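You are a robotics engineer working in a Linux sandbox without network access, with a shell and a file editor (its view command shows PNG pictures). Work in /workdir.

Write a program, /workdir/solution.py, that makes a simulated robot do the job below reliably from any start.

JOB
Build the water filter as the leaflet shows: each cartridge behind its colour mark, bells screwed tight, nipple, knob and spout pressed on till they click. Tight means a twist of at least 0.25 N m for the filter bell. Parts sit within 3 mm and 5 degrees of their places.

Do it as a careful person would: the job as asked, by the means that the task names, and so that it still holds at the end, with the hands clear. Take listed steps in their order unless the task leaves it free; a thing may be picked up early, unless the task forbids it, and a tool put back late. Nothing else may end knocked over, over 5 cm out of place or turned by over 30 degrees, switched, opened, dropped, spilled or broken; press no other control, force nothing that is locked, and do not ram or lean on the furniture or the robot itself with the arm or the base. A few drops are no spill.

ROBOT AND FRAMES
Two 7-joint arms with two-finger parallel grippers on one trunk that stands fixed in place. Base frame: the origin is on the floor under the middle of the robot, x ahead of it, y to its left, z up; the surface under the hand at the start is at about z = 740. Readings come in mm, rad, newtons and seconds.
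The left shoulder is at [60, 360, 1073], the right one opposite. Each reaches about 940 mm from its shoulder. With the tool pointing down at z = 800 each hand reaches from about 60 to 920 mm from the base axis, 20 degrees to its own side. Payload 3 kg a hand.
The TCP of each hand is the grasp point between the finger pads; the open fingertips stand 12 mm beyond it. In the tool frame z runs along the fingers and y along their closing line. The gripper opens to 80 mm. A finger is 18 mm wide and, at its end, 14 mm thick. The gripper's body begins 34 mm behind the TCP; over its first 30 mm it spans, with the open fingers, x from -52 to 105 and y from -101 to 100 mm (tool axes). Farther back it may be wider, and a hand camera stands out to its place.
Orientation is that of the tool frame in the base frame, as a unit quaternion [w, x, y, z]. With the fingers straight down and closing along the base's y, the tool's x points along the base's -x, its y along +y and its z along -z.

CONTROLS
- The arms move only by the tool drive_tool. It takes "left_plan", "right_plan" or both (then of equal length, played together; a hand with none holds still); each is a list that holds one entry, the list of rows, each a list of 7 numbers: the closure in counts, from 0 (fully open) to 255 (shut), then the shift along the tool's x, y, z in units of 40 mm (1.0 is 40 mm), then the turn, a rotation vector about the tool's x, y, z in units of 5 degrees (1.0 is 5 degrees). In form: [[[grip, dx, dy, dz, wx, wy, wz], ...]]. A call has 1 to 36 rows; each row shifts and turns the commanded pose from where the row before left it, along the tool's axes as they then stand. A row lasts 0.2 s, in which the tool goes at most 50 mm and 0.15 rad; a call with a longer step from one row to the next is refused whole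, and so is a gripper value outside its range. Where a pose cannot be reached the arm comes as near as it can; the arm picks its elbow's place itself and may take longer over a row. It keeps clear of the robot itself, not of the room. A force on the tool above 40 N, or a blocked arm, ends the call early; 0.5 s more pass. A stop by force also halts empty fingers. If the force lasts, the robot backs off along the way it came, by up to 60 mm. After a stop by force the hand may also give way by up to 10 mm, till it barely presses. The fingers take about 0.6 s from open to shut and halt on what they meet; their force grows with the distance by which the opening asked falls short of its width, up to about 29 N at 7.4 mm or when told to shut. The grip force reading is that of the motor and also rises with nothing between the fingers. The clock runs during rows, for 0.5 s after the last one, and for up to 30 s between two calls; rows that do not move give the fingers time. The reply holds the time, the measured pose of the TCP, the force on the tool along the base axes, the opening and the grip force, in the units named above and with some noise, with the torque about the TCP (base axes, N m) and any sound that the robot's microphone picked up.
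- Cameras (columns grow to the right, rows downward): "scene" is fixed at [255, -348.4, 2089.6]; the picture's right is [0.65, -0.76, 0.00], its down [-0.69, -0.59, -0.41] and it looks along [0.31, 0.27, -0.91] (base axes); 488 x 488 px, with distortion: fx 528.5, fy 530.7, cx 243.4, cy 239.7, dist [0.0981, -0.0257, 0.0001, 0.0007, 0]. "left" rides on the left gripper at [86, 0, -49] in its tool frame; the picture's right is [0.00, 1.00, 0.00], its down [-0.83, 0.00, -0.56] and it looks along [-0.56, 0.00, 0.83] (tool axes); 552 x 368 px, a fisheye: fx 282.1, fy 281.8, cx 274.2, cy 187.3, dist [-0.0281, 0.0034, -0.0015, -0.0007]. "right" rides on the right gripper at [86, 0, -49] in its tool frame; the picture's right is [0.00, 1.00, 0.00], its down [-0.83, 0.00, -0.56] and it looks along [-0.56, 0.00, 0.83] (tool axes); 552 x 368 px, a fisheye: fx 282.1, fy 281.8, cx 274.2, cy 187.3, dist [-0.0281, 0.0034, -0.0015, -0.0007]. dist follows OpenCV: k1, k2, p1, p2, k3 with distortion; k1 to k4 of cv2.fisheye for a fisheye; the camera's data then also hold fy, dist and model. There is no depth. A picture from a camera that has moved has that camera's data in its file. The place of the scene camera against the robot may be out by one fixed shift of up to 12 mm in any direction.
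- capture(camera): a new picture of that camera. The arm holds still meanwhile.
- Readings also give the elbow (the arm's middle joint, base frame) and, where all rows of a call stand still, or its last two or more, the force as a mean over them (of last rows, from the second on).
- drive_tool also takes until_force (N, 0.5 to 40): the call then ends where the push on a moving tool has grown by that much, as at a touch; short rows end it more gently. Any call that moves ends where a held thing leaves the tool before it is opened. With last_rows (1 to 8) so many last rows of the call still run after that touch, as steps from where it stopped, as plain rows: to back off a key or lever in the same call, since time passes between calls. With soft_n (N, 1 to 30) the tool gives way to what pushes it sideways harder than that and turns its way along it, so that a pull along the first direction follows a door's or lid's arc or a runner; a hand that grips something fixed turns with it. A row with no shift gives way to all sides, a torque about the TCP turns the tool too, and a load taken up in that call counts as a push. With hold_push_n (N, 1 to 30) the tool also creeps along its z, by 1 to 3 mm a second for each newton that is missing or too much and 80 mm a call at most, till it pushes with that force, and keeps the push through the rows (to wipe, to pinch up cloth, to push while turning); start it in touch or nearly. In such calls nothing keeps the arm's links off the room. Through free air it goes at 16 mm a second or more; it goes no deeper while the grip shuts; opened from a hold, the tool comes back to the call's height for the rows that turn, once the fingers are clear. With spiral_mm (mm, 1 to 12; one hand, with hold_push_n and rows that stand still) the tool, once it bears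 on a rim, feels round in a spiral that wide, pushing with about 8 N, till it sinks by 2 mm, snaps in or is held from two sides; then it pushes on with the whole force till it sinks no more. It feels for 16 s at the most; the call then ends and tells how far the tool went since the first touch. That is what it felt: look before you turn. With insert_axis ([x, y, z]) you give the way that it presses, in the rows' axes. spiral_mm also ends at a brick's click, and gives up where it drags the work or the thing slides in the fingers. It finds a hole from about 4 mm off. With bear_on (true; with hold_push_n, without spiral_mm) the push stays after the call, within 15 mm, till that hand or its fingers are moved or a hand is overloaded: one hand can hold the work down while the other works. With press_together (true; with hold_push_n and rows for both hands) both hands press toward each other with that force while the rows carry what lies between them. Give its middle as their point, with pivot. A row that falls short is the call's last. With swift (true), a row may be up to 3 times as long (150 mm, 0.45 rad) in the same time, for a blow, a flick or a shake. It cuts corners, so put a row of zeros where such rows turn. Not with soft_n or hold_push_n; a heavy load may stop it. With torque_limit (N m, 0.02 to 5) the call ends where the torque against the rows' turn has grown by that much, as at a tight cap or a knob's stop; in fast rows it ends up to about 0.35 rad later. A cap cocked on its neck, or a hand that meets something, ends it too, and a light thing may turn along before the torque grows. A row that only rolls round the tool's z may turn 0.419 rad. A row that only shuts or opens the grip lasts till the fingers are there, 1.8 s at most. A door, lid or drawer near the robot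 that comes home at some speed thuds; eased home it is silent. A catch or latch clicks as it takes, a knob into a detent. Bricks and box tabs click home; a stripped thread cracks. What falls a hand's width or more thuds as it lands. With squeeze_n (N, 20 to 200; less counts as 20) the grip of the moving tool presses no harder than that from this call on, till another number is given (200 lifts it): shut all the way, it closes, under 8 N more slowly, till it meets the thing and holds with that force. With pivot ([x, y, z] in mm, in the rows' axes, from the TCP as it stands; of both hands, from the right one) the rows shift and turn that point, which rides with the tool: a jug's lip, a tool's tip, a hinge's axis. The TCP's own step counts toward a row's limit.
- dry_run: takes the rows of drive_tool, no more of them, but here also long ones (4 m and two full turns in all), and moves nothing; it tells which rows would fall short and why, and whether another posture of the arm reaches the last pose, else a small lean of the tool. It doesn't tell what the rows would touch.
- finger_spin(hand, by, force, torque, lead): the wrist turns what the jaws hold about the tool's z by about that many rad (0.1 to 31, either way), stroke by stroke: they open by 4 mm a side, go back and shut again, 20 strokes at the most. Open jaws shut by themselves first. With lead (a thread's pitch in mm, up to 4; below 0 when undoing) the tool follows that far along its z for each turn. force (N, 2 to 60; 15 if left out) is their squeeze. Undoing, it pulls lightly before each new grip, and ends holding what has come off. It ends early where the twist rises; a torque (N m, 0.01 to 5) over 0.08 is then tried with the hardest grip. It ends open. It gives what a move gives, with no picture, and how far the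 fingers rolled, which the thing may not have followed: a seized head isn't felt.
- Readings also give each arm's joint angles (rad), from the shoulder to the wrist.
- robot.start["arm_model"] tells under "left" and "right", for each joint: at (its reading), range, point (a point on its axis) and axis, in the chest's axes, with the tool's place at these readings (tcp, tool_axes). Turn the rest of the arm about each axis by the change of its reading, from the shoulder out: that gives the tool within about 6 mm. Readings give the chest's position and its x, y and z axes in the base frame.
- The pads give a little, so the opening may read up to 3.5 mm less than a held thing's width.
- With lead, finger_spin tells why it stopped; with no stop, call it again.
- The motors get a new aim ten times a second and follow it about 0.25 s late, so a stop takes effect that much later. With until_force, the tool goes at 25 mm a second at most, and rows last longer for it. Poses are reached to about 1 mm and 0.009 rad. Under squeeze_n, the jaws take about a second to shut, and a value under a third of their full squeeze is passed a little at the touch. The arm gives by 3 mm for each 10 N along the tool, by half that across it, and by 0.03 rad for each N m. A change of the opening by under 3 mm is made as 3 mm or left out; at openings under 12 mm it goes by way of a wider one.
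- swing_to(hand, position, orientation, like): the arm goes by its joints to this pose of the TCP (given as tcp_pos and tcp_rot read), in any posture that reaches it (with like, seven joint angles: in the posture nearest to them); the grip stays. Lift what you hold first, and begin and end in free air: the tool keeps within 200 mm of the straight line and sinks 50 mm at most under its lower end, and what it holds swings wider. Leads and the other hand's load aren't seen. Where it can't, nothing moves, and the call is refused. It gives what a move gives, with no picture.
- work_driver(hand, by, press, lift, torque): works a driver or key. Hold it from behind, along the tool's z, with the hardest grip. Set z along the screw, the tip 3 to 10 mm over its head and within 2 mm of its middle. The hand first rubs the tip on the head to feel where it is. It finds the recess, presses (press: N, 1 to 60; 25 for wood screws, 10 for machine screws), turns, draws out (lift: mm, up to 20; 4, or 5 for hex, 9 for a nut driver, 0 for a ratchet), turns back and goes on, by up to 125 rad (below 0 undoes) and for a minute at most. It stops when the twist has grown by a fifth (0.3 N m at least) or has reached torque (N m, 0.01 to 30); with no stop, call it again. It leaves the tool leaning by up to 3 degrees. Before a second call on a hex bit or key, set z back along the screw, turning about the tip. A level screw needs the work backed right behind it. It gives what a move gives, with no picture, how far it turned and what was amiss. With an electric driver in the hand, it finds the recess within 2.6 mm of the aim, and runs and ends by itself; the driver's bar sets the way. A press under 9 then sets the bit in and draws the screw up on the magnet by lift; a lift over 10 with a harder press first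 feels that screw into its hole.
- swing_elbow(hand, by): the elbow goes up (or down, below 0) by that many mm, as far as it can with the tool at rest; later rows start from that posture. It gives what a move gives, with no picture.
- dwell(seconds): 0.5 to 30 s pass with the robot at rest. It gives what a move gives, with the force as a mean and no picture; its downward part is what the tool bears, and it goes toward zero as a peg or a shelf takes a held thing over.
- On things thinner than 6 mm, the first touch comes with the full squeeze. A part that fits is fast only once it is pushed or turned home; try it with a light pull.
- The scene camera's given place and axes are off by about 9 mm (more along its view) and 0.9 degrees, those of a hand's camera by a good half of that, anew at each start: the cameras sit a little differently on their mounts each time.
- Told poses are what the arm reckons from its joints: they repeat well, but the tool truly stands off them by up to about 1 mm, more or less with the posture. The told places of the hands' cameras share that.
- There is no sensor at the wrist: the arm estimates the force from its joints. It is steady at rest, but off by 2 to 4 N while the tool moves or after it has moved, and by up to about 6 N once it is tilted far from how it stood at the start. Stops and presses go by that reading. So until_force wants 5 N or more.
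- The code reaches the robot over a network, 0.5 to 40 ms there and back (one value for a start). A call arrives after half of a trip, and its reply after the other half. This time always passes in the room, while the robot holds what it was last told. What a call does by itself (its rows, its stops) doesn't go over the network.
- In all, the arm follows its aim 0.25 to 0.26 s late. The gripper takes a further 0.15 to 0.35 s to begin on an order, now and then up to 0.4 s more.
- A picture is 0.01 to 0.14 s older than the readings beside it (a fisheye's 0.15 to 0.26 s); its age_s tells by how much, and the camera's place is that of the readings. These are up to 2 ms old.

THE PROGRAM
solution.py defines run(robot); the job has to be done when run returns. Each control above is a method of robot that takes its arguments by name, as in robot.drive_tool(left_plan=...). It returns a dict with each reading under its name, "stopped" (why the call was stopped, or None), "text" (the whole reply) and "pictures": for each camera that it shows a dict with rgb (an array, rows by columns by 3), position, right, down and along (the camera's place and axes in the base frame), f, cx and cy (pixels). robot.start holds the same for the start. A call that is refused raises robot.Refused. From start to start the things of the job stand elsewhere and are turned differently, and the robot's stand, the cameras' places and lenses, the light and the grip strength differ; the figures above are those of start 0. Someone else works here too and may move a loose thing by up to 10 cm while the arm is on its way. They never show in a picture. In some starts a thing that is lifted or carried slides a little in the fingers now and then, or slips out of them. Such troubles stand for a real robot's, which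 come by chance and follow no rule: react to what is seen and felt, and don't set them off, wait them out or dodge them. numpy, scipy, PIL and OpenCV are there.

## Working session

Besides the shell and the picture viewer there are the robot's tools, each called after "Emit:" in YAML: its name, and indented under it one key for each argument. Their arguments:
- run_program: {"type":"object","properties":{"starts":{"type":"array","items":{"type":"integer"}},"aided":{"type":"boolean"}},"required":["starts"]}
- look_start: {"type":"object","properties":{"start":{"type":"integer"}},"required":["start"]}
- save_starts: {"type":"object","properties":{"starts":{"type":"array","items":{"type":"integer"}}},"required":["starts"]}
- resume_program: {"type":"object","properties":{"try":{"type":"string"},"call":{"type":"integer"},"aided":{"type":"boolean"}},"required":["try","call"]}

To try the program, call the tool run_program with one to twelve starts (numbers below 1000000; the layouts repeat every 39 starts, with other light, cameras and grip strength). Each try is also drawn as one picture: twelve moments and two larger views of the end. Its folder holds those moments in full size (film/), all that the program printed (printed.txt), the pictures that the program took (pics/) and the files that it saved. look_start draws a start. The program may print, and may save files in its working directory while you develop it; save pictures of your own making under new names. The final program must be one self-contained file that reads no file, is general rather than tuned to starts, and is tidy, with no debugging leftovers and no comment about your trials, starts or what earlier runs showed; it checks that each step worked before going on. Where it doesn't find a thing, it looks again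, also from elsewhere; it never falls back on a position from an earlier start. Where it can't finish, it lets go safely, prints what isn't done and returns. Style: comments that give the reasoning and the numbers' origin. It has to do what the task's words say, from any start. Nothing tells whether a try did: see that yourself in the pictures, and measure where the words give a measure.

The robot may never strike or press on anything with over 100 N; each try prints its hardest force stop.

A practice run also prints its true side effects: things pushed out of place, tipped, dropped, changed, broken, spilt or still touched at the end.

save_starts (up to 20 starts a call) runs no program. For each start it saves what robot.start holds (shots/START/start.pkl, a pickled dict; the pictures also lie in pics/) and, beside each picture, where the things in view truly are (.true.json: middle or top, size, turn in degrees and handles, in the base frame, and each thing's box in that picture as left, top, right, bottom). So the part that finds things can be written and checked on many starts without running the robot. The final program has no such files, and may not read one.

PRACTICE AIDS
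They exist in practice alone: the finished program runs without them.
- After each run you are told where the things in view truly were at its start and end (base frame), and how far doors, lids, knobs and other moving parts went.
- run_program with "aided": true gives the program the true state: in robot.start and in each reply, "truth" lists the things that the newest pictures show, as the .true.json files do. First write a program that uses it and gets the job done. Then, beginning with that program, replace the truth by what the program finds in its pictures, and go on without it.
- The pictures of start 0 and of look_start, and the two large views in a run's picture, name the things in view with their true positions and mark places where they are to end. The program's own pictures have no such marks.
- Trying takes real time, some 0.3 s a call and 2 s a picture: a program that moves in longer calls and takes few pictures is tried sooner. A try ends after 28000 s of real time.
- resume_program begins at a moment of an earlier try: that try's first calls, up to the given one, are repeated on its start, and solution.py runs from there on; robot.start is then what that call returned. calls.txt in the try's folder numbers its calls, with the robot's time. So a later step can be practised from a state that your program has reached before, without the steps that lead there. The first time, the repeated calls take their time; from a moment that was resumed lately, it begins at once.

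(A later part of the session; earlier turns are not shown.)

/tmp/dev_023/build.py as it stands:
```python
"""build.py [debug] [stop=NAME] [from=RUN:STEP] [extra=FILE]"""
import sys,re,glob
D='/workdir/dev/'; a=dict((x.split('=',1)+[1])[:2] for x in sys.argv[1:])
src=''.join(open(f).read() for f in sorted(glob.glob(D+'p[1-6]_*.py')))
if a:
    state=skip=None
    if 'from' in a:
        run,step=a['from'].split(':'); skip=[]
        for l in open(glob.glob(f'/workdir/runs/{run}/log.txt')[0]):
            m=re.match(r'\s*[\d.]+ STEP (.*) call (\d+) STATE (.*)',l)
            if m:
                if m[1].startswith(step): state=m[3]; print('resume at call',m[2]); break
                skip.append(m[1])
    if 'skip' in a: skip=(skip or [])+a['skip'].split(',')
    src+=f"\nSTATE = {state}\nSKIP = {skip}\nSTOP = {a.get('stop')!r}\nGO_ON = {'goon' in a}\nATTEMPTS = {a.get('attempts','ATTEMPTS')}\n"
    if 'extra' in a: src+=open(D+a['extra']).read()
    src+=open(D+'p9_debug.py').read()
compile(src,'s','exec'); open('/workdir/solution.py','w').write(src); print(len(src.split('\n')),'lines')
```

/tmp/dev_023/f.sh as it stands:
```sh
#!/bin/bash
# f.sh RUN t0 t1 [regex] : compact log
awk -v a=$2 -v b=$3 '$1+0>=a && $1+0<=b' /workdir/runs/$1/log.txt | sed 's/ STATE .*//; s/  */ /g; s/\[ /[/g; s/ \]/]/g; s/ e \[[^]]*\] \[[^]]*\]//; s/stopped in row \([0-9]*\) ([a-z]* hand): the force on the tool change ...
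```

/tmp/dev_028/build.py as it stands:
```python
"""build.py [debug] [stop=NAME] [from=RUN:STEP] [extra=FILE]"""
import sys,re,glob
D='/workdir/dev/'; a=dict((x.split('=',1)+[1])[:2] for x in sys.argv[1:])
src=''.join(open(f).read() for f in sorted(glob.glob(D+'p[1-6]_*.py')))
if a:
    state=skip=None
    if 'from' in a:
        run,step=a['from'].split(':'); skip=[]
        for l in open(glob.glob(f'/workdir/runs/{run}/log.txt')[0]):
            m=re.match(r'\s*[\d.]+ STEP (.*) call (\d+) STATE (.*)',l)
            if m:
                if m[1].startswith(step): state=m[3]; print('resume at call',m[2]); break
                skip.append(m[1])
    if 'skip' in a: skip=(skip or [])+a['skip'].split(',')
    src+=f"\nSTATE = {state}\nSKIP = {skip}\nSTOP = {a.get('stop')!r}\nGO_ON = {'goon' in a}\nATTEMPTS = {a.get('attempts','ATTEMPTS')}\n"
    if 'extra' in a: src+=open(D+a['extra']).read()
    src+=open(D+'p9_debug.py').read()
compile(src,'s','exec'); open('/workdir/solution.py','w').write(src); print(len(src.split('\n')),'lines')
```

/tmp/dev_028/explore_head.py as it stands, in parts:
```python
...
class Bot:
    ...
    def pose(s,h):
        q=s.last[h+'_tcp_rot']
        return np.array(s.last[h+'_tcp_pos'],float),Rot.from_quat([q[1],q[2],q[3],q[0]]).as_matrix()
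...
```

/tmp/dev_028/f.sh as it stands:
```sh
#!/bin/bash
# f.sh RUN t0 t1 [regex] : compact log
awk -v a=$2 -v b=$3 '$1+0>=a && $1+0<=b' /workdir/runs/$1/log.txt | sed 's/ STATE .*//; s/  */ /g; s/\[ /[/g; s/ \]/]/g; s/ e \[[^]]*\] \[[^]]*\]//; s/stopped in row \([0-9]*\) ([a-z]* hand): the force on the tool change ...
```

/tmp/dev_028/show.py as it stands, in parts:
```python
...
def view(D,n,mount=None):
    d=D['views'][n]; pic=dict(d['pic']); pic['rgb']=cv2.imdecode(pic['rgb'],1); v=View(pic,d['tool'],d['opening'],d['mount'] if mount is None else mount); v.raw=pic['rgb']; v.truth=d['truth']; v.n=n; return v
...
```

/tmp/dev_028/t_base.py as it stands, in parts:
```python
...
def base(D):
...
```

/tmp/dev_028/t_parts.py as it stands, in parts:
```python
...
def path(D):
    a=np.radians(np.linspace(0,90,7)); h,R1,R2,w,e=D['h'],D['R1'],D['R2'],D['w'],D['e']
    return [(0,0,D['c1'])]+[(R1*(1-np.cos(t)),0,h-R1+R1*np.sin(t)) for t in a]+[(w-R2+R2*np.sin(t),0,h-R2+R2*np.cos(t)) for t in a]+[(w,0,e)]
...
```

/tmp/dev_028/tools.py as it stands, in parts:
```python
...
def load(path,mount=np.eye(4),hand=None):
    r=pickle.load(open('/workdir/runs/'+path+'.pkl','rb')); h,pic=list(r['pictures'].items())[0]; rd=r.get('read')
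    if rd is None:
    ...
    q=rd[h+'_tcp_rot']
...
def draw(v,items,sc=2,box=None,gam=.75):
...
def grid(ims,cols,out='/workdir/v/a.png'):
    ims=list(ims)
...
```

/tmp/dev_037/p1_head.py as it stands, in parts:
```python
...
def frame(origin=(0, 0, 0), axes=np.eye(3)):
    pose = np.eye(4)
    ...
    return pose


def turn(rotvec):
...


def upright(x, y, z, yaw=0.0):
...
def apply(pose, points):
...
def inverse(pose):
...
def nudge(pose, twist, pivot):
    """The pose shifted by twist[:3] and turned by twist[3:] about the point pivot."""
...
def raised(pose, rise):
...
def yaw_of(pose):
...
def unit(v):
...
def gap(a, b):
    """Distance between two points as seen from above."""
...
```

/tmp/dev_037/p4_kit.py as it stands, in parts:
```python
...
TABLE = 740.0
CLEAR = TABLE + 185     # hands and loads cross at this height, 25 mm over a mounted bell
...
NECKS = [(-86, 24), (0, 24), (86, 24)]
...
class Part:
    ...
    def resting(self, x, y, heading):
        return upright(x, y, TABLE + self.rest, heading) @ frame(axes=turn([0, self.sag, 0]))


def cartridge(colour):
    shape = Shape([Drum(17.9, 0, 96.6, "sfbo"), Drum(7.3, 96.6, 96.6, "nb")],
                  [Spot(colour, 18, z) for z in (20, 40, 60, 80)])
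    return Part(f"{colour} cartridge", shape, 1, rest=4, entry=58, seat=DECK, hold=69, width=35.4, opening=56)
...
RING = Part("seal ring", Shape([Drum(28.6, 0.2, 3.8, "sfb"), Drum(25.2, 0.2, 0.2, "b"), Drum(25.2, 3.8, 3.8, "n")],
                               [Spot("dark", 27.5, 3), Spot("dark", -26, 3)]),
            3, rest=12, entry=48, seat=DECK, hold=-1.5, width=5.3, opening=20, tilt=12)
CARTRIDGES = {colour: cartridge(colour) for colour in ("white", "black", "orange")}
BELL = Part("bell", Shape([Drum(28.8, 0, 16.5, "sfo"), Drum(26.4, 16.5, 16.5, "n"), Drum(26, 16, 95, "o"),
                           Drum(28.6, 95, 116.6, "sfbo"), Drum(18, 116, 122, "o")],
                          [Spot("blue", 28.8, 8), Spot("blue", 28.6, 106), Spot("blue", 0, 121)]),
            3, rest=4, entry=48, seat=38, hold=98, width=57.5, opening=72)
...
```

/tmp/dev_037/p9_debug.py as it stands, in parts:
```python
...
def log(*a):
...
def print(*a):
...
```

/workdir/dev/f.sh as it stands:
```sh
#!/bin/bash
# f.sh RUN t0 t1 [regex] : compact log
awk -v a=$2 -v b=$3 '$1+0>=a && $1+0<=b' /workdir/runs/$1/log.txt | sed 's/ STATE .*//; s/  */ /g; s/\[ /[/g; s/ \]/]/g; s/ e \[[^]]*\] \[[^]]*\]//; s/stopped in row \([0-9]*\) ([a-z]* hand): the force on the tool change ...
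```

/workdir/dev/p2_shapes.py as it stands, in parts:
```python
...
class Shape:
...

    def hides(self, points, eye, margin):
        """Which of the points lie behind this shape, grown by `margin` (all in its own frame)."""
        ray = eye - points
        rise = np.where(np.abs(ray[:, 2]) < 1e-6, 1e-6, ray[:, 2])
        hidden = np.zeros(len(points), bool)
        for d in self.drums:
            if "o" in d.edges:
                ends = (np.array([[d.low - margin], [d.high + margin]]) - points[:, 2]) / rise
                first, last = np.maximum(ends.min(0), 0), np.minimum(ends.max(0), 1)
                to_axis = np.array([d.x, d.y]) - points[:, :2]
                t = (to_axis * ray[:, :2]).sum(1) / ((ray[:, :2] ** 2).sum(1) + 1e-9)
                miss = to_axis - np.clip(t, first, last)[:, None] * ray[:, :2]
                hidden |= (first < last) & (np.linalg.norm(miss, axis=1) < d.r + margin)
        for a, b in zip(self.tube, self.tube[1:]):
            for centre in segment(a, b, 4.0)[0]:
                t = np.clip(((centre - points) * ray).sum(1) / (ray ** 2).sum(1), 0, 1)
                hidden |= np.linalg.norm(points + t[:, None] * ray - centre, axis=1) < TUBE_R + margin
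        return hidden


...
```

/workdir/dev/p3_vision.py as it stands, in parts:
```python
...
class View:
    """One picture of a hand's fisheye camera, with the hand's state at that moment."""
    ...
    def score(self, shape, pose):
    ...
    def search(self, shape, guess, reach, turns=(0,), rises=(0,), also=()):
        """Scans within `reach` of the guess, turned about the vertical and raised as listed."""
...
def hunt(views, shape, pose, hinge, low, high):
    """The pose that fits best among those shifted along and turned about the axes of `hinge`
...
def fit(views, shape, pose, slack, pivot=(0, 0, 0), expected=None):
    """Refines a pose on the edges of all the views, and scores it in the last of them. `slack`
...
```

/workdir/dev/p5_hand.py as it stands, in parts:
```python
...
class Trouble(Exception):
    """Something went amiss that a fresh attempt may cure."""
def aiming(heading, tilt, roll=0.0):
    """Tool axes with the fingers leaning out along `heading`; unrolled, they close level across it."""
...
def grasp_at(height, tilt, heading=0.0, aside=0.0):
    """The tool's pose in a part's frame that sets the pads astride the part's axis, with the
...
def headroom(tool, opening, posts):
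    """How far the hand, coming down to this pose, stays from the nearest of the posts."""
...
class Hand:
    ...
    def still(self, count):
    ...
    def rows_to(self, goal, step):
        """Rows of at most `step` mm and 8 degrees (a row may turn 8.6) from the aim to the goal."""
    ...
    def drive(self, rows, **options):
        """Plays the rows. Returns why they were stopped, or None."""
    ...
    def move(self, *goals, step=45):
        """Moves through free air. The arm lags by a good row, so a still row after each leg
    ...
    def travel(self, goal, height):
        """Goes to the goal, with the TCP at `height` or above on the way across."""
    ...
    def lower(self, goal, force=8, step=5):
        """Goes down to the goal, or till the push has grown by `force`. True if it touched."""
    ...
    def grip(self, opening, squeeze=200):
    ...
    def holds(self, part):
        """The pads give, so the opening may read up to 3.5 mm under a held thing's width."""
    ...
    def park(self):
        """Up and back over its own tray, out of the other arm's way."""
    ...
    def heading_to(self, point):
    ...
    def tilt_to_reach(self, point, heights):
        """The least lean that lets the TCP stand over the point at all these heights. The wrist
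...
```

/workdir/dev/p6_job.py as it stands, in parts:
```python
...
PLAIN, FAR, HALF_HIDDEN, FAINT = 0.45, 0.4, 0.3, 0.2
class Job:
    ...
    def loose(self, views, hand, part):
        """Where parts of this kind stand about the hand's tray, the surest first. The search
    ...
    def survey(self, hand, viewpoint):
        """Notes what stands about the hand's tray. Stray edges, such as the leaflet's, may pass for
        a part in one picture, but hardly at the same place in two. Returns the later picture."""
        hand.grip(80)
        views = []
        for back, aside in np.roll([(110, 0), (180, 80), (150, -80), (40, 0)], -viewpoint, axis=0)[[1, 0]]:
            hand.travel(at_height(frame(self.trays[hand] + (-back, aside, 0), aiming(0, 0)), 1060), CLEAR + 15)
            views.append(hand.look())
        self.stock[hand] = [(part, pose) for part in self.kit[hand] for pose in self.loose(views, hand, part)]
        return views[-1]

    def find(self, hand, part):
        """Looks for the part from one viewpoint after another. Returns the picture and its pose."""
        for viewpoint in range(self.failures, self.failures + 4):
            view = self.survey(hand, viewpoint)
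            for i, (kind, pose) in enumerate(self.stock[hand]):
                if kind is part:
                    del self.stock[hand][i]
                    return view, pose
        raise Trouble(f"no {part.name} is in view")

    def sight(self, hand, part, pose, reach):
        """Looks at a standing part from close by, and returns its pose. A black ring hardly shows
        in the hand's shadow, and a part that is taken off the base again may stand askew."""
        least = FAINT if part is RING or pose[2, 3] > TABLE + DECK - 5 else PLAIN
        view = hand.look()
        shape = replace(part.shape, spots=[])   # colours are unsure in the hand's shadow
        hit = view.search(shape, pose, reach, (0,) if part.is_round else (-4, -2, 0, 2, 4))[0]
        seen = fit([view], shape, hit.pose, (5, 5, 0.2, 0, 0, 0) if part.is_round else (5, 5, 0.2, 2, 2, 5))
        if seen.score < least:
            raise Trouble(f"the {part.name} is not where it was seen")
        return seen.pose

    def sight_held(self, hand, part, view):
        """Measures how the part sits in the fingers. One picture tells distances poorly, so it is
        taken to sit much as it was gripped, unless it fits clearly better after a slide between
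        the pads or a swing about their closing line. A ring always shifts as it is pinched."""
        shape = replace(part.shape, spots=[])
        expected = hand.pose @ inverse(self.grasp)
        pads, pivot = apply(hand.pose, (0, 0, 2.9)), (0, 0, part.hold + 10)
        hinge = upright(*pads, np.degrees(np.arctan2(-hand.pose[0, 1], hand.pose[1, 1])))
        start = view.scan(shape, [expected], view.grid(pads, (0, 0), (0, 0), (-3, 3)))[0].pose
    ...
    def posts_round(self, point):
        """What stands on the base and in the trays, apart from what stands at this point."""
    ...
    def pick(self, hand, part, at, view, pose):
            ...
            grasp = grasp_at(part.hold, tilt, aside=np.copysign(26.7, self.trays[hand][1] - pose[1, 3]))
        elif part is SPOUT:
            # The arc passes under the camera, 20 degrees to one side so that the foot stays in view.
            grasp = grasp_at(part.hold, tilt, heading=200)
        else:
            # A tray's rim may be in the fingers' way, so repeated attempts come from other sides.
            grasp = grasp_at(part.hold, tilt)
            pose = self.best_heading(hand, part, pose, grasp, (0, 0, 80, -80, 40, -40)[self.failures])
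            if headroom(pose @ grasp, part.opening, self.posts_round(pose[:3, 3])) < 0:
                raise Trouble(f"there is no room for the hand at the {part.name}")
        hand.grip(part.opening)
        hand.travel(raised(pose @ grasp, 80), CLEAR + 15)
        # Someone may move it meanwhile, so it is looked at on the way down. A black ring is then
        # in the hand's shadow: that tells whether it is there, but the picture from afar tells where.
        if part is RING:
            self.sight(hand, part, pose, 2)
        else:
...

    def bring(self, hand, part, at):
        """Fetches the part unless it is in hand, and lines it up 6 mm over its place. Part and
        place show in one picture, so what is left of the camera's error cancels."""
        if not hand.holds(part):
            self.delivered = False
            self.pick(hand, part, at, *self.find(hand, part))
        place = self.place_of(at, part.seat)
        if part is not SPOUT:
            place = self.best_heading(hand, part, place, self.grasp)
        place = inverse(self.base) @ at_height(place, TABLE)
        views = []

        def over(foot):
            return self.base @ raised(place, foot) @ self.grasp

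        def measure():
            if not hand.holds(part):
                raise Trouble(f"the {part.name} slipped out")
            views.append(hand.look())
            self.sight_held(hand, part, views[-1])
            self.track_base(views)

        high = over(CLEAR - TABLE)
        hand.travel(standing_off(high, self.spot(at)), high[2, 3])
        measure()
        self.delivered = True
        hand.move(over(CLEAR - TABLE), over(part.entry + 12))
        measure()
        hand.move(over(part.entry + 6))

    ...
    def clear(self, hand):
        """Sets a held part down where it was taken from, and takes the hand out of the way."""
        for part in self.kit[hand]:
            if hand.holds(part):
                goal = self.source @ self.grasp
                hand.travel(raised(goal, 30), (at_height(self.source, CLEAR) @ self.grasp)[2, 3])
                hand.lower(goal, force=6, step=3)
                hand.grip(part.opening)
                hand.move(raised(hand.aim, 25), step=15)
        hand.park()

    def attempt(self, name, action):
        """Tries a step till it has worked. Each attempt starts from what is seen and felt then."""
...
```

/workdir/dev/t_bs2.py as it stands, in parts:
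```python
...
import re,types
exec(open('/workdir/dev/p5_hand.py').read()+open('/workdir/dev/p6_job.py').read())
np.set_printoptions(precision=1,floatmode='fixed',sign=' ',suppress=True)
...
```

View /workdir/v/a.png

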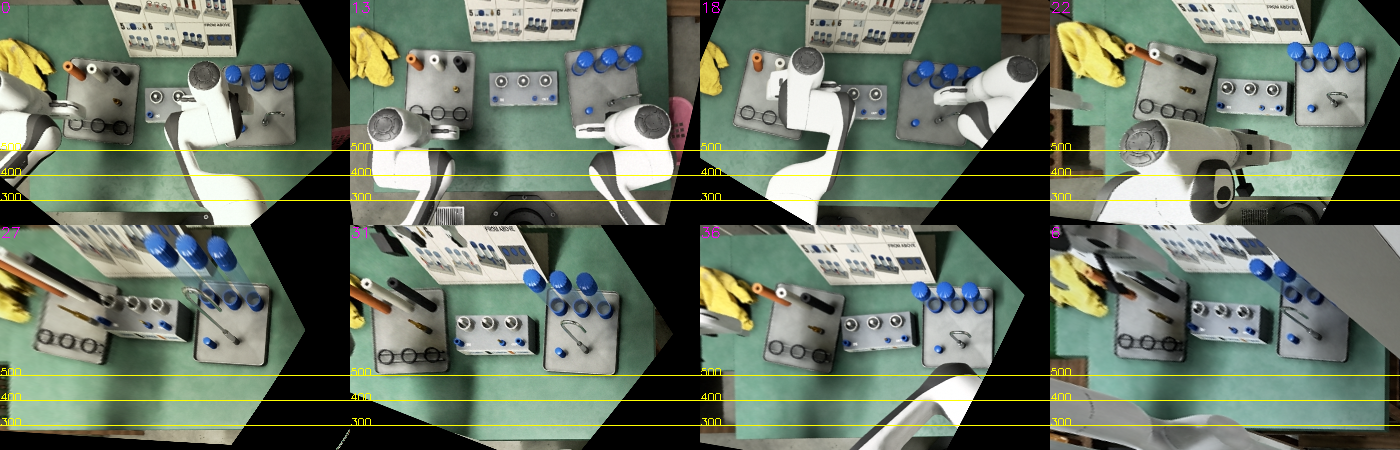

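```bash
cd /workdir && ls runs/037_start1078/pics | tail -12; cat "runs/037_start1078/pics/$(ls runs/037_start1078/pics | grep json | tail -1)" | tr -d ' \n' | cut -c1-700; echo; cat runs/037_start1078/printed.txt | cut -c1-150; cat dev/tools.py | head -40; cat dev/show.py
```

```text
430_right.json
430_right.png
432_right.json
432_right.png
436_right.json
436_right.png
438_right.json
438_right.png
441_right.json
441_right.png
443_right.json
443_right.png
{"position":[549.1,-352.5,1109.2],"right":[-0.003,1.0,0.0042],"down":[0.8272,0.0001,0.5619],"along":[0.5619,0.0052,-0.8272],"f":282.1,"cx":274.2,"cy":187.3,"fy":281.8,"dist":[-0.0281,0.0034,-0.0015,-0.0007],"model":"fisheye","age_s":0.22}

setting on bell 2: the right hand was stopped in row 7 (right hand): the held thing left the tool; the commanded pose is now the measured one
setting on bell 3: no bell is in view
setting on bell 3: no bell is in view
setting on bell 3: no bell is in view
setting on bell 3: no bell is in view
setting on bell 3: no bell is in view
setting on bell 3: no bell is in view
Not done: setting on bell 3, screwing bell 3 tight, nipple, knob, spout
import pickle,json,sys,time
src=''.join(open(f'/workdir/dev/{n}.py').read() for n in ('p1_head','p2_shapes','p3_vision','p4_kit')); exec(src)
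np.set_printoptions(suppress=True,precision=2,linewidth=200)
def load(path,mount=np.eye(4),hand=None):
    r=pickle.load(open('/workdir/runs/'+path+'.pkl','rb')); h,pic=list(r['pictures'].items())[0]; rd=r.get('read')
    if rd is None:
        A=np.array([pic['right'],pic['down'],pic['along']]).T@np.array([[0,1,0],[-.829,0,-.559],[-.559,0,.829]]); Q=Rotation.from_matrix(A); q=Q.as_quat(); rd={h+'_tcp_rot':[q[3],*q[:3]],h+'_tcp_pos':pic['position']-Q.apply([86,0,-49]),h+'_opening':80}
    q=rd[h+'_tcp_rot']
    v=View(pic,frame(rd[h+'_tcp_pos'],Rotation.from_quat([*q[1:],q[0]]).as_matrix()),rd[h+'_opening'],mount); v.raw=pic['rgb']; v.truth=r.get('truth'); v.name=path; return v
def draw(v,items,sc=2,box=None,gam=.75):
    im=(255*(v.raw[:,:,::-1]/255.)**gam).astype(np.uint8); im[v.usable==0]=im[v.usable==0]//2+np.uint8([40,0,40])
    im=cv2.resize(im,None,fx=sc,fy=sc,interpolation=cv2.INTER_CUBIC); allp=[]
    for shape,pose in items:
        P,_,n=v.outline(shape,pose); uv=(v.project(apply(pose,P))+.5)*sc-.5; allp.append(uv)
        for u,w in uv: cv2.circle(im,(int(round(u*8)),int(round(w*8))),6,(0,0,255),-1,cv2.LINE_AA,3)
    if box:
        uv=np.vstack(allp); c=(uv.min(0)+uv.max(0))/2 if len(uv) else np.array(im.shape[1::-1])/2; im=cv2.getRectSubPix(im,box,(float(int(c[0])),float(int(c[1]))))
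    return np.ascontiguousarray(im[::-1,::-1])
def grid(ims,cols,out='/workdir/v/a.png'):
    ims=list(ims)
    while len(ims)%cols: ims.append(ims[0]*0)
    cv2.imwrite(out,np.vstack([np.hstack(ims[i:i+cols]) for i in range(0,len(ims),cols)]))
def mshow(m): return np.r_[m[:3,3],Rotation.from_matrix(m[:3,:3]).as_rotvec(degrees=True)]
from scipy.spatial import cKDTree
def dimstep(build,D,keys,items,span=1.5,sig=1.0):
    """one Gauss-Newton step on dimensions; items = [(view,pose)]"""
    S=build(D); M=[v.match(S,p,span) for v,p in items]
    def res(D):
        S=build(D); o=[]
        for (v,p),m in zip(items,M):
            P,n=v.outline(S,p); uv=v.project(apply(p,P)); u0=v.project(apply(p,m.points))
            if not len(u0): continue
            i=cKDTree(np.hstack([uv,3*n])).query(np.hstack([u0,3*m.normals]))[1]
            o.append(((uv[i]-m.found)*n[i]).sum(1))
        return np.concatenate(o)
    w=np.concatenate([m.weights for m in M]); r=res(D); J=np.stack([np.clip((res({**D,k:D[k]+.1})-r)/.1,-8,8) for k in keys],1); x=np.zeros(len(keys))
    for _ in range(6):
        t=w/np.sqrt(1+((r+J@x)/.4)**2); x=-np.linalg.lstsq(np.vstack([J*t[:,None],np.eye(len(keys))/sig]),np.r_[r*t,np.zeros(len(keys))],rcond=None)[0]
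    return {**D,**{k:round(float(D[k]+d),2) for k,d in zip(keys,x)}},np.median(np.abs(r[w>.3]))
"""show.py RUN [n ...|a-b] : overlays of the fits in these views"""
import sys; sys.path.insert(0,'/workdir/dev')
from tools import *
import glob
def dbg(run): return pickle.load(open(glob.glob(f'/workdir/runs/{run}/debug.pkl')[0],'rb'))
def mk(s): return Shape([Drum(*d) for d in s[0]],[],s[1],s[2])
def view(D,n,mount=None):
    d=D['views'][n]; pic=dict(d['pic']); pic['rgb']=cv2.imdecode(pic['rgb'],1); v=View(pic,d['tool'],d['opening'],d['mount'] if mount is None else mount); v.raw=pic['rgb']; v.truth=d['truth']; v.n=n; return v
def overlay(D,n,sc,box=None,only=None):
    v=view(D,n); im=(255*(v.raw[:,:,::-1]/255.)**.7).astype(np.uint8); im=cv2.resize(im,None,fx=sc,fy=sc,interpolation=cv2.INTER_CUBIC); c=None
    for f in D['fits']:
        if f['n']!=n: continue
        v.in_front=[(mk(s),p) for s,p in f['front']]; P=v.outline(mk(f['shape']),f['pose'])[0]; W=apply(f['pose'],P); W=W[v.usable[v.pixels(W)]>0]; uv=(v.project(W)+.5)*sc-.5
        if f['name']!='base' and len(uv): c=(uv.min(0)+uv.max(0))/2
        for u,w in uv: cv2.circle(im,(int(round(u*8)),int(round(w*8))),5,(0,255,0) if f['name']=='base' else (0,0,255),-1,cv2.LINE_AA,3)
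    if box: im=cv2.getRectSubPix(im,box,tuple(float(int(x)) for x in (c if c is not None else np.array(im.shape[1::-1])/2)))
    im=np.ascontiguousarray(im[::-1,::-1]); cv2.putText(im,str(n),(5,20),0,.7,(255,0,255),2); return im
if __name__=='__main__':
    o=dict(a.split('=') for a in sys.argv[1:] if '=' in a); ims=[]
    for a in sys.argv[1:]:
        if '=' in a: continue
        if 'start' in a: D=dbg(a); continue
        lo,hi=(map(int,a.split('-')) if '-' in a else (int(a),int(a)))
        ims+=[overlay(D,n,float(o.get('sc',.9)),eval(o['box']) if 'box' in o else None) for n in D['views'] if lo<=n<=hi]
    grid(ims,int(o.get('cols',3)))
```

```bash
cd /workdir && cat > dev/t_lie.py <<'EOF'
import sys; sys.path.insert(0,'/workdir/dev')
from tools import *
import re as _re
from PIL import Image
l=[l for l in open('/workdir/runs/038_start1078/log.txt') if 'STEP setting on bell 3' in l][0]; S=eval(l.split('STATE ')[1]); mount=np.array(S['mounts'][1]); tray=np.array(S['trays'][1])
def ld(n):
    pic=json.load(open(f'/workdir/runs/037_start1078/pics/{n}_right.json')); pic['rgb']=np.array(Image.open(f'/workdir/runs/037_start1078/pics/{n}_right.png').convert('RGB'))
    A=np.array([pic['right'],pic['down'],pic['along']]).T@np.array([[0,1,0],[-.829,0,-.559],[-.559,0,.829]]); Q=Rotation.from_matrix(A)
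    v=View(pic,frame(pic['position']-Q.apply([86,0,-49]),Q.as_matrix()),80,mount); v.raw=pic['rgb']; return v
ims=[]
for a,b in ((430,432),(436,438),(441,443)):
    views=[ld(a),ld(b)]; part=BELL; t=time.time()
    guess=frame((*tray[:2],TABLE+part.rest+part.width/2),turn([0,90,0]))
    hits=views[-1].search(part.shape,guess,260,range(0,360,3),also=views[:-1])
    print(time.time()-t,[(round(h.score,2),h.pose[:3,3].round(),round(np.degrees(np.arctan2(h.pose[1,2],h.pose[0,2])))) for h in hits[:3]])
    for h in hits[:3]:
        mid=h.pose@frame((0,0,part.height/2))
        st=hunt(views,part.shape,h.pose,mid,(-15,-10,-15,-6,-12,0),(5,10,15,6,12,0))
        s=fit(views,part.shape,st,(3,3,3,3,3,0),(0,0,part.height/2))
        print('   ',[round(v.score(part.shape,s.pose),2) for v in views],apply(s.pose,(0,0,60)),s.pose[:3,2])
        if h is hits[0]: ims.append(draw(views[-1],[(part.shape,s.pose)],3,(400,400)))
grid(ims,3)
EOF
python3 dev/t_lie.py
```

```text
4.050653457641602 [(0.49, array([ 808., -239.,  773.]), -48), (0.37, array([ 891., -327.,  773.]), 135), (0.26, array([ 984., -158.,  773.]), 69)]
    [0.65, 0.6] [ 848.16 -286.27  774.15] [ 0.62 -0.77  0.12]
    [0.45, 0.4] [ 841.85 -280.39  774.76] [-0.64  0.76 -0.1 ]
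    [0.51, 0.37] [1001.85  -84.73  775.45] [ 0.39  0.92 -0.04]
5.126888275146484 [(0.45, array([ 808., -241.,  773.]), -48), (0.41, array([ 891., -327.,  773.]), 135), (0.33, array([ 979., -146.,  773.]), 51)]
    [0.52, 0.64] [ 849.02 -286.96  773.08] [ 0.64 -0.77  0.1 ]
    [0.54, 0.49] [ 842.34 -281.51  774.23] [-0.63  0.77 -0.11]
    [0.44, 0.52] [1002.83 -107.33  776.56] [ 0.62  0.77 -0.15]
4.602834701538086 [(0.47, array([ 809., -240.,  773.]), -48), (0.44, array([ 890., -327.,  773.]), 135), (0.34, array([ 988., -196.,  773.]), 63)]
    [0.53, 0.46] [ 854.35 -301.74  781.2 ] [ 0.62 -0.78  0.1 ]
    [0.63, 0.56] [ 844.33 -282.6   774.72] [-0.6   0.79 -0.15]
    [0.26, 0.36] [1012.33 -123.87  770.4 ] [ 0.49  0.87 -0.09]
```

View /workdir/v/a.png

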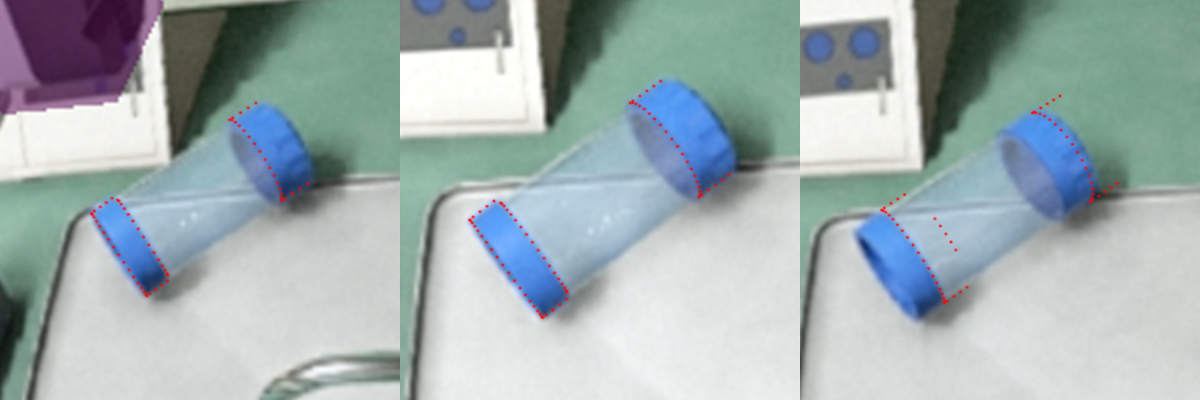

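```bash
cd /workdir && python3 - <<'EOF'
s=open('dev/t_lie.py').read()
s=s.replace("views=[ld(a),ld(b)]; part=BELL;","views=[ld(a),ld(b)]; part=replace(BELL,shape=replace(BELL.shape,drums=[d._replace(edges=d.edges+'sn') for d in BELL.shape.drums[:-1]]+BELL.shape.drums[-1:]));")
s=s.replace("(-15,-10,-15,-6,-12,0),(5,10,15,6,12,0)","(-10,-5,-5,-3,-10,0),(4,5,5,3,10,0)").replace("        if h is hits[0]: ims","        if h is hits[0] or h is hits[1]: ims").replace("grid(ims,3)","grid(ims[::2]+ims[1::2],3)").replace("(400,400)","(400,330)")
open('dev/t_lie.py','w').write(s)
EOF
python3 dev/t_lie.py
```

```text
4.022812128067017 [(0.49, array([ 808., -241.,  773.]), -48), (0.23, array([ 980., -152.,  773.]), 66), (0.21, array([ 891., -327.,  773.]), 135)]
    [0.59, 0.56] [ 847.1  -286.5   774.46] [ 0.64 -0.76  0.08]
    [0.18, 0.19] [1005.93  -96.52  772.46] [ 0.43  0.9  -0.07]
    [0.42, 0.43] [ 843.54 -279.35  771.71] [-0.65  0.76 -0.08]
5.3826963901519775 [(0.5, array([ 807., -242.,  773.]), -48), (0.25, array([ 979., -146.,  773.]), 51), (0.24, array([ 891., -327.,  773.]), 135)]
    [0.54, 0.6] [ 846.77 -287.3   774.95] [ 0.65 -0.76  0.08]
    [0.31, 0.33] [1010.19 -101.71  767.01] [ 0.61  0.78 -0.17]
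    [0.48, 0.45] [ 842.36 -281.04  773.55] [-0.64  0.76 -0.1 ]
5.057088613510132 [(0.5, array([ 807., -242.,  773.]), -48), (0.38, array([ 888., -327.,  773.]), 132), (0.33, array([ 994., -219.,  773.]), 87)]
    [0.61, 0.52] [ 845.75 -286.79  776.07] [ 0.66 -0.75  0.06]
    [0.47, 0.49] [ 841.83 -281.26  775.09] [-0.63  0.77 -0.09]
    [0.38, 0.39] [1000.67 -164.35  768.82] [ 0.11  0.99 -0.07]
```

View /workdir/v/a.png

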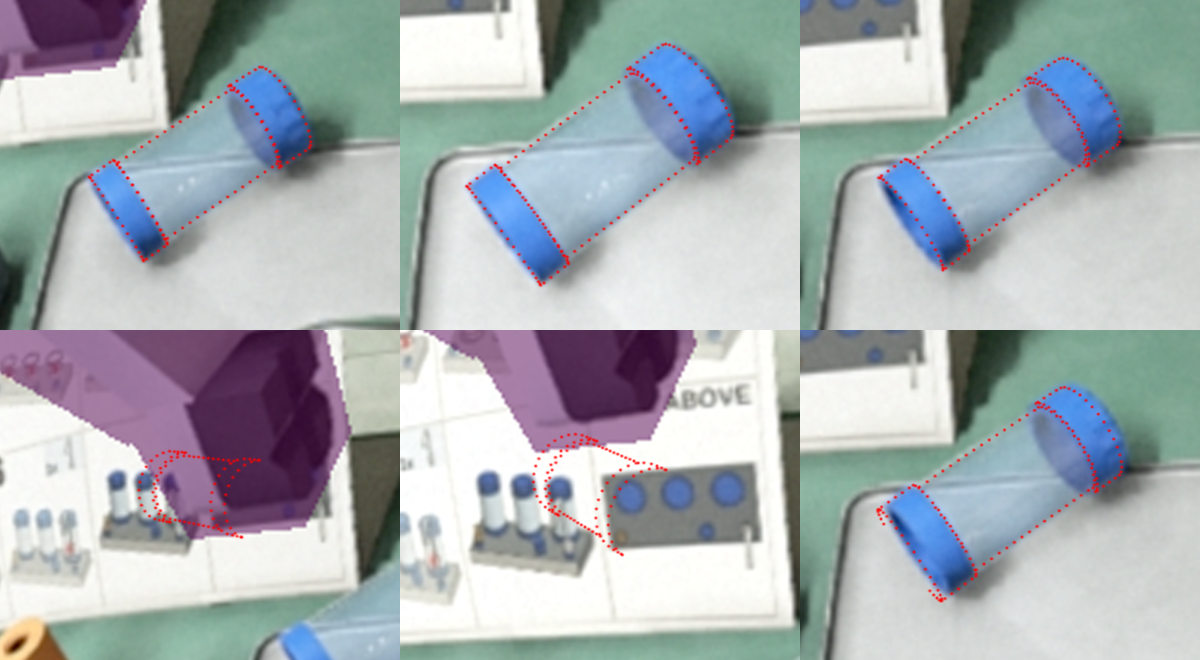

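```bash
cd /workdir && rm -rf /tmp/dev_043 && mkdir /tmp/dev_043 && cp dev/p*.py /tmp/dev_043/ && python3 - <<'EOF'
p='dev/p2_shapes.py'; s=open(p).read()
s=s.replace('''    def hides(self, points, eye, margin):
''','''    def side_on(self):
        """The shape as it shows when it lies: with the sides and the near rims of all its drums."""
        return replace(self, drums=[d._replace(edges=d.edges + "sn") for d in self.drums])

    def hides(self, points, eye, margin):
''')
open(p,'w').write(s)

p='dev/p4_kit.py'; s=open(p).read()
s=s.replace('''        return upright(x, y, TABLE + self.rest, heading) @ frame(axes=turn([0, self.sag, 0]))
''','''        return upright(x, y, TABLE + self.rest, heading) @ frame(axes=turn([0, self.sag, 0]))

    def toppled(self, pose):
        """The pose after a fall from this one toward its own x."""
        return pose @ frame((0, 0, self.width / 2), turn([0, 90, 0]))
''')
open(p,'w').write(s)

p='dev/p6_job.py'; s=open(p).read()
s=s.replace("hardly at the same place in two. Returns the later picture.","hardly at the same place in two. Returns both pictures.")
s=s.replace('''for pose in self.loose(views, hand, part)]
        return views[-1]
''','''for pose in self.loose(views, hand, part)]
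        return views
''')
old=s[s.index("    def find(self, hand, part):"):s.index("    def sight(self, hand, part, pose, reach):")]
new='''    def find(self, hand, part):
        """Looks for the part from one viewpoint after another, and stands it up if it has toppled.
        Returns a picture and its pose."""
        for viewpoint in range(self.failures, self.failures + 4):
            views = self.survey(hand, viewpoint)
            for i, (kind, pose) in enumerate(self.stock[hand]):
                if kind is part:
                    del self.stock[hand][i]
                    return views[-1], pose
        if part is BELL or part in CARTRIDGES.values():
            part = replace(part, shape=part.shape.side_on())
            pose = self.find_lying(views, hand, part)
            if pose is not None:
                return views[-1], self.stand_up(hand, part, pose)
        raise Trouble(f"no {part.name} is in view")

    def find_lying(self, views, hand, part):
        """The pose of a part that lies about the hand's tray, maybe with one end on its rim, or None."""
        guess = part.toppled(part.resting(*self.trays[hand][:2], 0))
        middle = (0, 0, part.height / 2)
        for hit in views[-1].search(part.shape, guess, 260, range(0, 360, 3), also=views[:-1])[:1]:
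            start = hunt(views, part.shape, hit.pose, hit.pose @ frame(middle), (-10, -5, -5, -3, -10, 0), (4, 5, 5, 3, 10, 0))
            pose = fit(views, part.shape, start, (3, 3, 3, 3, 3, 0), middle).pose
            if min(view.score(part.shape, pose) for view in views) > FAR:
                # A cartridge's ends look alike; its top has fallen away from where it was taken.
                flipped = pose @ frame((0, 0, part.height), turn([180, 0, 0]))
                return pose if part.name == BELL.name else min(pose, flipped, key=lambda p: gap(p[:3, 3], self.source[:3, 3]))
        return None

'''
s=s.replace(old,new)

old=s[s.index("            if headroom(pose @ grasp, part.opening, self.posts_round(pose[:3, 3])) < 0:"):s.index("    def bring(self, hand, part, at):")]
new='''            self.check_room(part, pose, grasp)
        self.take(hand, part, pose, grasp)
        # A part that leans where it stands would bind there, so it is set upright before it is lifted.
        held = hand.pose @ inverse(self.grasp)
        straight = upright(*held[:3, 3], yaw_of(held)) @ self.grasp
        hand.move(straight, raised(straight, 25), step=10)

    def check_room(self, part, pose, grasp):
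        if headroom(pose @ grasp, part.opening, self.posts_round(pose[:3, 3])) < 0:
            raise Trouble(f"there is no room for the hand at the {part.name}")

    def take(self, hand, part, pose, grasp):
        """Comes down on a part that was seen in this pose, and grips it."""
        hand.grip(part.opening)
        hand.travel(raised(pose @ grasp, 80), CLEAR + 15)
        # Someone may move it meanwhile, so it is looked at on the way down. A black ring is then
        # in the hand's shadow: that tells whether it is there, but the picture from afar tells where.
        if part is RING:
            self.sight(hand, part, pose, 2)
        else:
            pose = self.sight(hand, part, pose, 14)
        hand.move(raised(pose @ grasp, 65))
        hand.lower(pose @ grasp)
        if hand.pose[2, 3] > (pose @ grasp)[2, 3] + 2:
            raise Trouble(f"the hand met something on its way to the {part.name}")
        if part is not RING:
            self.sight(hand, part, pose, 2)
        hand.grip(0, squeeze=20 if part is RING else 200)
        if not hand.holds(part):
            hand.grip(part.opening)
            raise Trouble(f"the fingers missed the {part.name}")
        # The pads centre the part along their closing line; along the other axes it stays put.
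        off = apply(inverse(hand.pose), (pose @ grasp)[:3, 3]) * (1, 0, 1)
        self.grasp, self.source = grasp @ frame(-off), pose

    def put_down(self, hand, part, pose):
        """Carries the held part to this pose, and lets go once it rests there."""
        goal = pose @ self.grasp
        hand.travel(raised(goal, 30), CLEAR + part.hold + 15)
        hand.lower(raised(goal, -3), force=6, step=3)
        hand.grip(part.opening)
        hand.move(raised(hand.aim, 25), step=15)

    def stand_up(self, hand, part, pose):
        """Stands a lying part on the free table in front of the base, and returns its pose there.
        The wrist cannot right it from just any grip. So it is first laid crosswise, then taken with
        the hand leaning 45 degrees one way, and set down with the hand leaning 45 the other way."""
        point = apply(pose, (0, 0, part.hold + 9))
        heading, tilt = hand.heading_to(point), hand.tilt_to_reach(point, (point[2], CLEAR + part.hold + 15))
        x, y, _ = pose[:3, 2] @ aiming(heading, tilt)
        across = inverse(pose) @ frame(point, aiming(heading, tilt, -np.degrees(np.arctan(y / x)))) @ frame((0, 0, -6))
        self.check_room(part, pose, across)
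        standing = self.base @ upright(-60 * hand.outward, -200, 0, 0 if pose[:3, 2] @ self.base[:3, 0] > 0 else 180)
        laid = part.toppled(standing @ frame((-part.height, 0, 0)))
        for start, grasp, goal in ((pose, across, laid), (laid, grasp_at(part.hold - 4, 45), standing)):
            try:
                self.take(hand, part, start, grasp)
                self.put_down(hand, part, goal)
            finally:
                self.clear(hand)    # which also winds the wrist back
        return standing

'''
s=s.replace(old,new)
old=s[s.index("                goal = self.source @ self.grasp\n"):s.index("        hand.park()\n\n    def attempt")]
s=s.replace(old,"                self.put_down(hand, part, self.source)\n")
open(p,'w').write(s)
EOF
cat > dev/x_top.py <<'EOF'

_pick = Job.pick; _done = set()
def pick(self, hand, part, at, view, pose):
    _pick(self, hand, part, at, view, pose)
    seed = int(abs(self.robot.start["left_tcp_pos"][0]) * 10); rng = np.random.default_rng(seed + (part is BELL))
    kind = "bell" if part is BELL else "cart" if "cartridge" in part.name else None
    if kind and kind not in _done and at == NECKS[seed % 3]:
        _done.add(kind); ang = rng.uniform(0, 360)
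        held = hand.pose @ inverse(self.grasp); d = turn([0, 0, ang]) @ (1, 0, 0)
        if self.trays[hand] @ (1, 0, 0) < pose[0, 3] and d[0] > 0.5: d = d * (0.6, 1, 0)
        # hold the top, swing the foot away, let go
        log("TOPPLE", ang)
        hand.move(raised(hand.aim, 10))
        hand.drive(hand.rows_to(nudge(hand.aim, np.r_[0, 0, 0, 28 * np.cross((0, 0, 1), unit(d))], held[:3, 3] + (0, 0, 70)), 45) + hand.still(2))
        hand.aim = hand.pose
        hand.move(raised(hand.aim, -22))
        hand.grip(80)
        hand.drive(hand.rows_to(raised(hand.aim, 120), 45) + hand.still(5))
        raise Trouble("toppled on purpose")
Job.pick = pick
EOF
python3 dev/build.py debug "from=038_start1078:setting on bell 2" stop=nipple; sed -n '/^    def clear/,/^    def attempt/p' dev/p6_job.py
```

```text
resume at call 235
1286 lines
    def clear(self, hand):
        """Sets a held part down where it was taken from, and takes the hand out of the way."""
        for part in self.kit[hand]:
            if hand.holds(part):
                self.put_down(hand, part, self.source)
        hand.park()

    def attempt(self, name, action):
```

```bash
cd /workdir && grep -n -A9 finger_spin runs/037_start1078/calls.txt | tail -11; python3 dev/build.py debug "from=038_start1078:setting on bell 3" stop=screwing
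```

```text
--
271:271 579.6 s finger_spin
272-272 580.4 s drive_tool
273-273 583.3 s drive_tool
274-274 584.8 s drive_tool
275-275 584.8 s capture
276-276 586.5 s drive_tool
277-277 589.0 s drive_tool
278-278 589.0 s capture
279-279 590.6 s drive_tool
280-280 590.6 s capture
resume at call 283
1286 lines
```

Emit:
resume_program:
  try: "037_start1078"
  call: 275
  aided: true

```text
start 1078: the program ran to its end; ended at 629 s after 21 calls; force stops 0; side effects: none; picture: runs/044_start1078/film.png
truly, at the start (base frame, mm): filter base middle [734.0, -32.0, 769.0], turned -90.0 degrees; seal ring middle [662.0, 391.0, 754.0], turned -102.0 degrees; sediment cartridge middle [828.0, 265.0, 792.0], turned -102.0 degrees; seal ring middle [644.0, 304.0, 754.0], turned -102.0 degrees; carbon cartridge middle [810.0, 179.0, 792.0], turned -102.0 degrees; seal ring middle [626.0, 218.0, 754.0], turned -102.0 degrees; ceramic cartridge middle [846.0, 351.0, 792.0], turned -102.0 degrees; filter bell middle [800.0, -242.0, 804.0], turned -85.0 degrees; filter bell middle [807.0, -330.0, 804.0], turned -85.0 degrees; filter bell middle [814.0, -417.0, 804.0], turned -85.0 degrees; hose nipple middle [725.0, 216.0, 770.0], turned -102.0 degrees; swan spout middle [657.0, -394.0, 817.0], turned 4.0 degrees; tap knob middle [627.0, -274.0, 755.0], turned -85.0 degrees; aluminium tray middle [740.0, 284.0, 749.0], turned -102.0 degrees; baking tray middle [722.0, -336.0, 749.0], turned -85.0 degrees
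truly, at the end (base frame, mm): filter base middle [735.0, -30.0, 769.0], turned -91.0 degrees; seal ring middle [758.0, -116.0, 776.0], turned -127.0 degrees; sediment cartridge middle [759.0, 56.0, 822.0], turned -124.0 degrees; seal ring middle [759.0, 55.0, 776.0], turned -126.0 degrees; carbon cartridge middle [758.0, -30.0, 822.0], turned -93.0 degrees; seal ring middle [758.0, -30.0, 776.0], turned -119.0 degrees; ceramic cartridge middle [758.0, -116.0, 822.0], turned -157.0 degrees; filter bell middle [845.0, -288.0, 777.0], turned -135.0 degrees; filter bell middle [759.0, -30.0, 838.0], turned -61.0 degrees; filter bell middle [760.0, 56.0, 838.0], turned -33.0 degrees; hose nipple middle [725.0, 216.0, 770.0], turned -102.0 degrees; swan spout middle [657.0, -393.0, 817.0], turned 4.0 degrees; tap knob middle [627.0, -274.0, 755.0], turned -85.0 degrees; baking tray middle [722.0, -336.0, 749.0], turned -85.0 degrees; aluminium tray middle [740.0, 284.0, 749.0], turned -102.0 degrees
 File "solution.py", line 995, in bring
    self.pick(hand, part, at, *self.find(hand, part))
                               ~~~~~~~~~^^^^^^^^^^^^
  File "solution.py", line 799, in find
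    pose = self.find_lying(views, hand, part)
  File "solution.py", line 810, in find_lying
    pose = fit(views, part.shape, start, (3, 3, 3, 3, 3, 0), middle).pose
           ~~~^^^^^^^^^^^^^^^^^^^^^^^^^^^^^^^^^^^^^^^^^^^^^^^^^^^^^^
  File "solution.py", line 1253, in fit
    name = _NAMES[shape.drums[0]]
           ~~~~~~^^^^^^^^^^^^^^^^
KeyError: Drum(r=28.8, low=0, high=16.5, edges='sfosn', x=0.0, y=0.0)

end 629 s, 20 calls
```

```bash
cd /workdir && sed -i 's/name = _NAMES\[shape.drums\[0\]\]/name = {d[:3]: n for d, n in _NAMES.items()}[shape.drums[0][:3]]/' dev/p9_debug.py && python3 dev/build.py debug "from=038_start1078:setting on bell 3" stop=screwing attempts=2
```

```text
resume at call 283
1286 lines
```

Emit:
resume_program:
  try: "037_start1078"
  call: 275
  aided: true

```text
start 1078: the program ran to its end; ended at 721 s after 63 calls; force stops 0; side effects: none; picture: runs/045_start1078/film.png
truly, at the start (base frame, mm): filter base middle [734.0, -32.0, 769.0], turned -90.0 degrees; seal ring middle [662.0, 391.0, 754.0], turned -102.0 degrees; sediment cartridge middle [828.0, 265.0, 792.0], turned -102.0 degrees; seal ring middle [644.0, 304.0, 754.0], turned -102.0 degrees; carbon cartridge middle [810.0, 179.0, 792.0], turned -102.0 degrees; seal ring middle [626.0, 218.0, 754.0], turned -102.0 degrees; ceramic cartridge middle [846.0, 351.0, 792.0], turned -102.0 degrees; filter bell middle [800.0, -242.0, 804.0], turned -85.0 degrees; filter bell middle [807.0, -330.0, 804.0], turned -85.0 degrees; filter bell middle [814.0, -417.0, 804.0], turned -85.0 degrees; hose nipple middle [725.0, 216.0, 770.0], turned -102.0 degrees; swan spout middle [657.0, -394.0, 817.0], turned 4.0 degrees; tap knob middle [627.0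, -274.0, 755.0], turned -85.0 degrees; aluminium tray middle [740.0, 284.0, 749.0], turned -102.0 degrees; baking tray middle [722.0, -336.0, 749.0], turned -85.0 degrees
truly, at the end (base frame, mm): filter base middle [735.0, -31.0, 769.0], turned -91.0 degrees; seal ring middle [758.0, -117.0, 776.0], turned -127.0 degrees; sediment cartridge middle [760.0, 55.0, 822.0], turned -124.0 degrees; seal ring middle [760.0, 54.0, 776.0], turned -126.0 degrees; carbon cartridge middle [759.0, -31.0, 822.0], turned -93.0 degrees; seal ring middle [758.0, -31.0, 776.0], turned -119.0 degrees; ceramic cartridge middle [758.0, -117.0, 822.0], turned -157.0 degrees; filter bell middle [758.0, -117.0, 845.0], turned -130.0 degrees; filter bell middle [759.0, -31.0, 838.0], turned -61.0 degrees; filter bell middle [760.0, 55.0, 838.0], turned -33.0 degrees; hose nipple middle [725.0, 216.0, 770.0], turned -102.0 degrees; swan spout middle [657.0, -393.0, 817.0], turned 4.0 degrees; tap knob middle [627.0, -274.0, 755.0], turned -85.0 degrees; filter leaflet middle [1006.0, -34.0, 873.0], turned -90.0 degrees; baking tray middle [722.0, -336.0, 749.0], turned -85.0 degrees; aluminium tray middle [740.0, 284.0, 749.0], turned -102.0 degrees
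end 721 s, 62 calls
```

```bash
cd /workdir && W=170 dev/f.sh 045_start1078 625 695; python3 dev/show.py 045_start1078 21-48 sc=.62 cols=4
```

```text
 625.7 #17 r [635.1 -351.3 1060.] hd-0 tl0 F [0.23, -0.8, -1.37] o 80.0 g 0.1 
 627.0 #19 r [705.1 -350.9 1059.8] hd0 tl0 F [-0.72, -1.15, -1.04] o 80.0 g 0.1 
 627.0 fit bell v20 sc 0.60 [807.37 -242.12 770.75] lean [37.47 -43.15] yaw -49.1 vs exp [-4.33 -2.97 -1.09] [-1.79 2.77 0.] | err [1.61 0.7 -1.88] tilt 86 yaw -135.0
 642.6 #21 r [705. -351. 1060.] hd-0 tl0 F [-1.35, -1.01, -1.53] o 72.0 g 0.1 
 645.5 #22 r [876.1 -321.7 864.] hd-48 tl11 F [1.53, -1.32, -0.31] o 72.0 g 0.0 
 645.5 fit bell v23 sc 0.62 [807.91 -244.47 770.88] lean [37.47 -43.15] yaw -49.1 vs exp [-0.13 -0.03 -0.04] [0. 0. -0.] | err [2.15 -1.65 -1.76] tilt 86 yaw -135.0
 646.8 #24 r [876.7 -325.6 849.9] hd-48 tl11 F [-0.84, -1.38, -0.33] o 72.0 g 0.1 
 650.5 #25 r [876.9 -325.3 784.2] hd-48 tl11 F [1.31, -1.24, 0.47] o 72.0 g 0.0 
 650.5 fit bell v26 sc 0.35 [806.09 -243.05 770.74] lean [37.47 -43.15] yaw -49.1 vs exp [0.13 0.05 0.] [-0. 0. 0.] | err [0.33 -0.23 -1.9] tilt 86 yaw -135.0
 652.2 #27 r [876.8 -325.4 784.1] hd-48 tl11 F [1.32, -1.44, 0.52] o 57.1 g 35.6 
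 659.0 #28 r [532.5 -76.3 805.] hd-90 tl9 F [-1.12, -0.89, -1.87] o 57.1 g 35.1 
 662.2 #29 r [532. -76.5 773.4] hd-90 tl9 F [-1.0, 0.3, -2.0] o 57.1 g 36.0 ["TOUCH row 13
 663.3 #30 r [532. -76.5 773.3] hd-90 tl9 F [-1.18, 0.51, -2.07] o 72.2 g 0.1 
 664.6 #31 r [532. -76.5 798.2] hd-90 tl9 F [-0.98, -1.55, -1.76] o 72.2 g 0.1 
 668.9 #32 r [479.3 -380.5 1059.3] hd-0 tl0 F [-1.37, -1.68, -1.22] o 72.2 g 0.1 
 669.6 #33 r [479.3 -380.4 1059.3] hd-0 tl0 F [-1.54, -1.41, -1.23] o 72.2 g 0.1 
 673.8 #34 r [533.2 -78.6 850.3] hd-90 tl45 F [3.02, -0.64, -2.04] o 72.2 g 0.1 
 673.8 fit bell v35 sc 0.69 [533.5 34.83 769.31] lean [-0.05 -57.3] yaw -90.0 vs exp [-0.56 0.77 0.33] [0. -0. 0.] | err [0.45 1.83 0.31] tilt 90 yaw 179.0
 675.0 #36 r [533.8 -74.6 836.3] hd-90 tl45 F [2.68, -1.02, -2.89] o 72.2 g 0.1 
 678.5 #37 r [533.9 -73.9 771.4] hd-90 tl45 F [0.4, -1.69, -2.1] o 72.2 g 0.1 
 678.5 fit bell v38 sc 0.60 [533.76 33.44 769.01] lean [-0.05 -57.3] yaw -89.9 vs exp [0.3 0.26 0.26] [0. 0. 0.] | err [0.71 0.44 0.01] tilt 90 yaw 179.0
 680.2 #39 r [533.9 -74. 771.3] hd-90 tl45 F [0.37, -1.8, -1.98] o 57.3 g 36.1 
 685.9 #40 r [532.6 -89.5 878.3] hd-90 tl45 F [-2.15, -1.82, -1.35] o 57.3 g 35.9 
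 689.0 #41 r [532.7 -89.9 847.1] hd-90 tl45 F [-1.64, -1.85, 0.71] o 57.3 g 35.8 
 690.1 #42 r [532.9 -90. 847.1] hd-90 tl45 F [-1.37, -2.16, 0.45] o 72.3 g 0.1 
 691.4 #43 r [532.6 -90.2 871.4] hd-90 tl45 F [-4.5, -2.29, -0.37] o 72.3 g 0.1 
```

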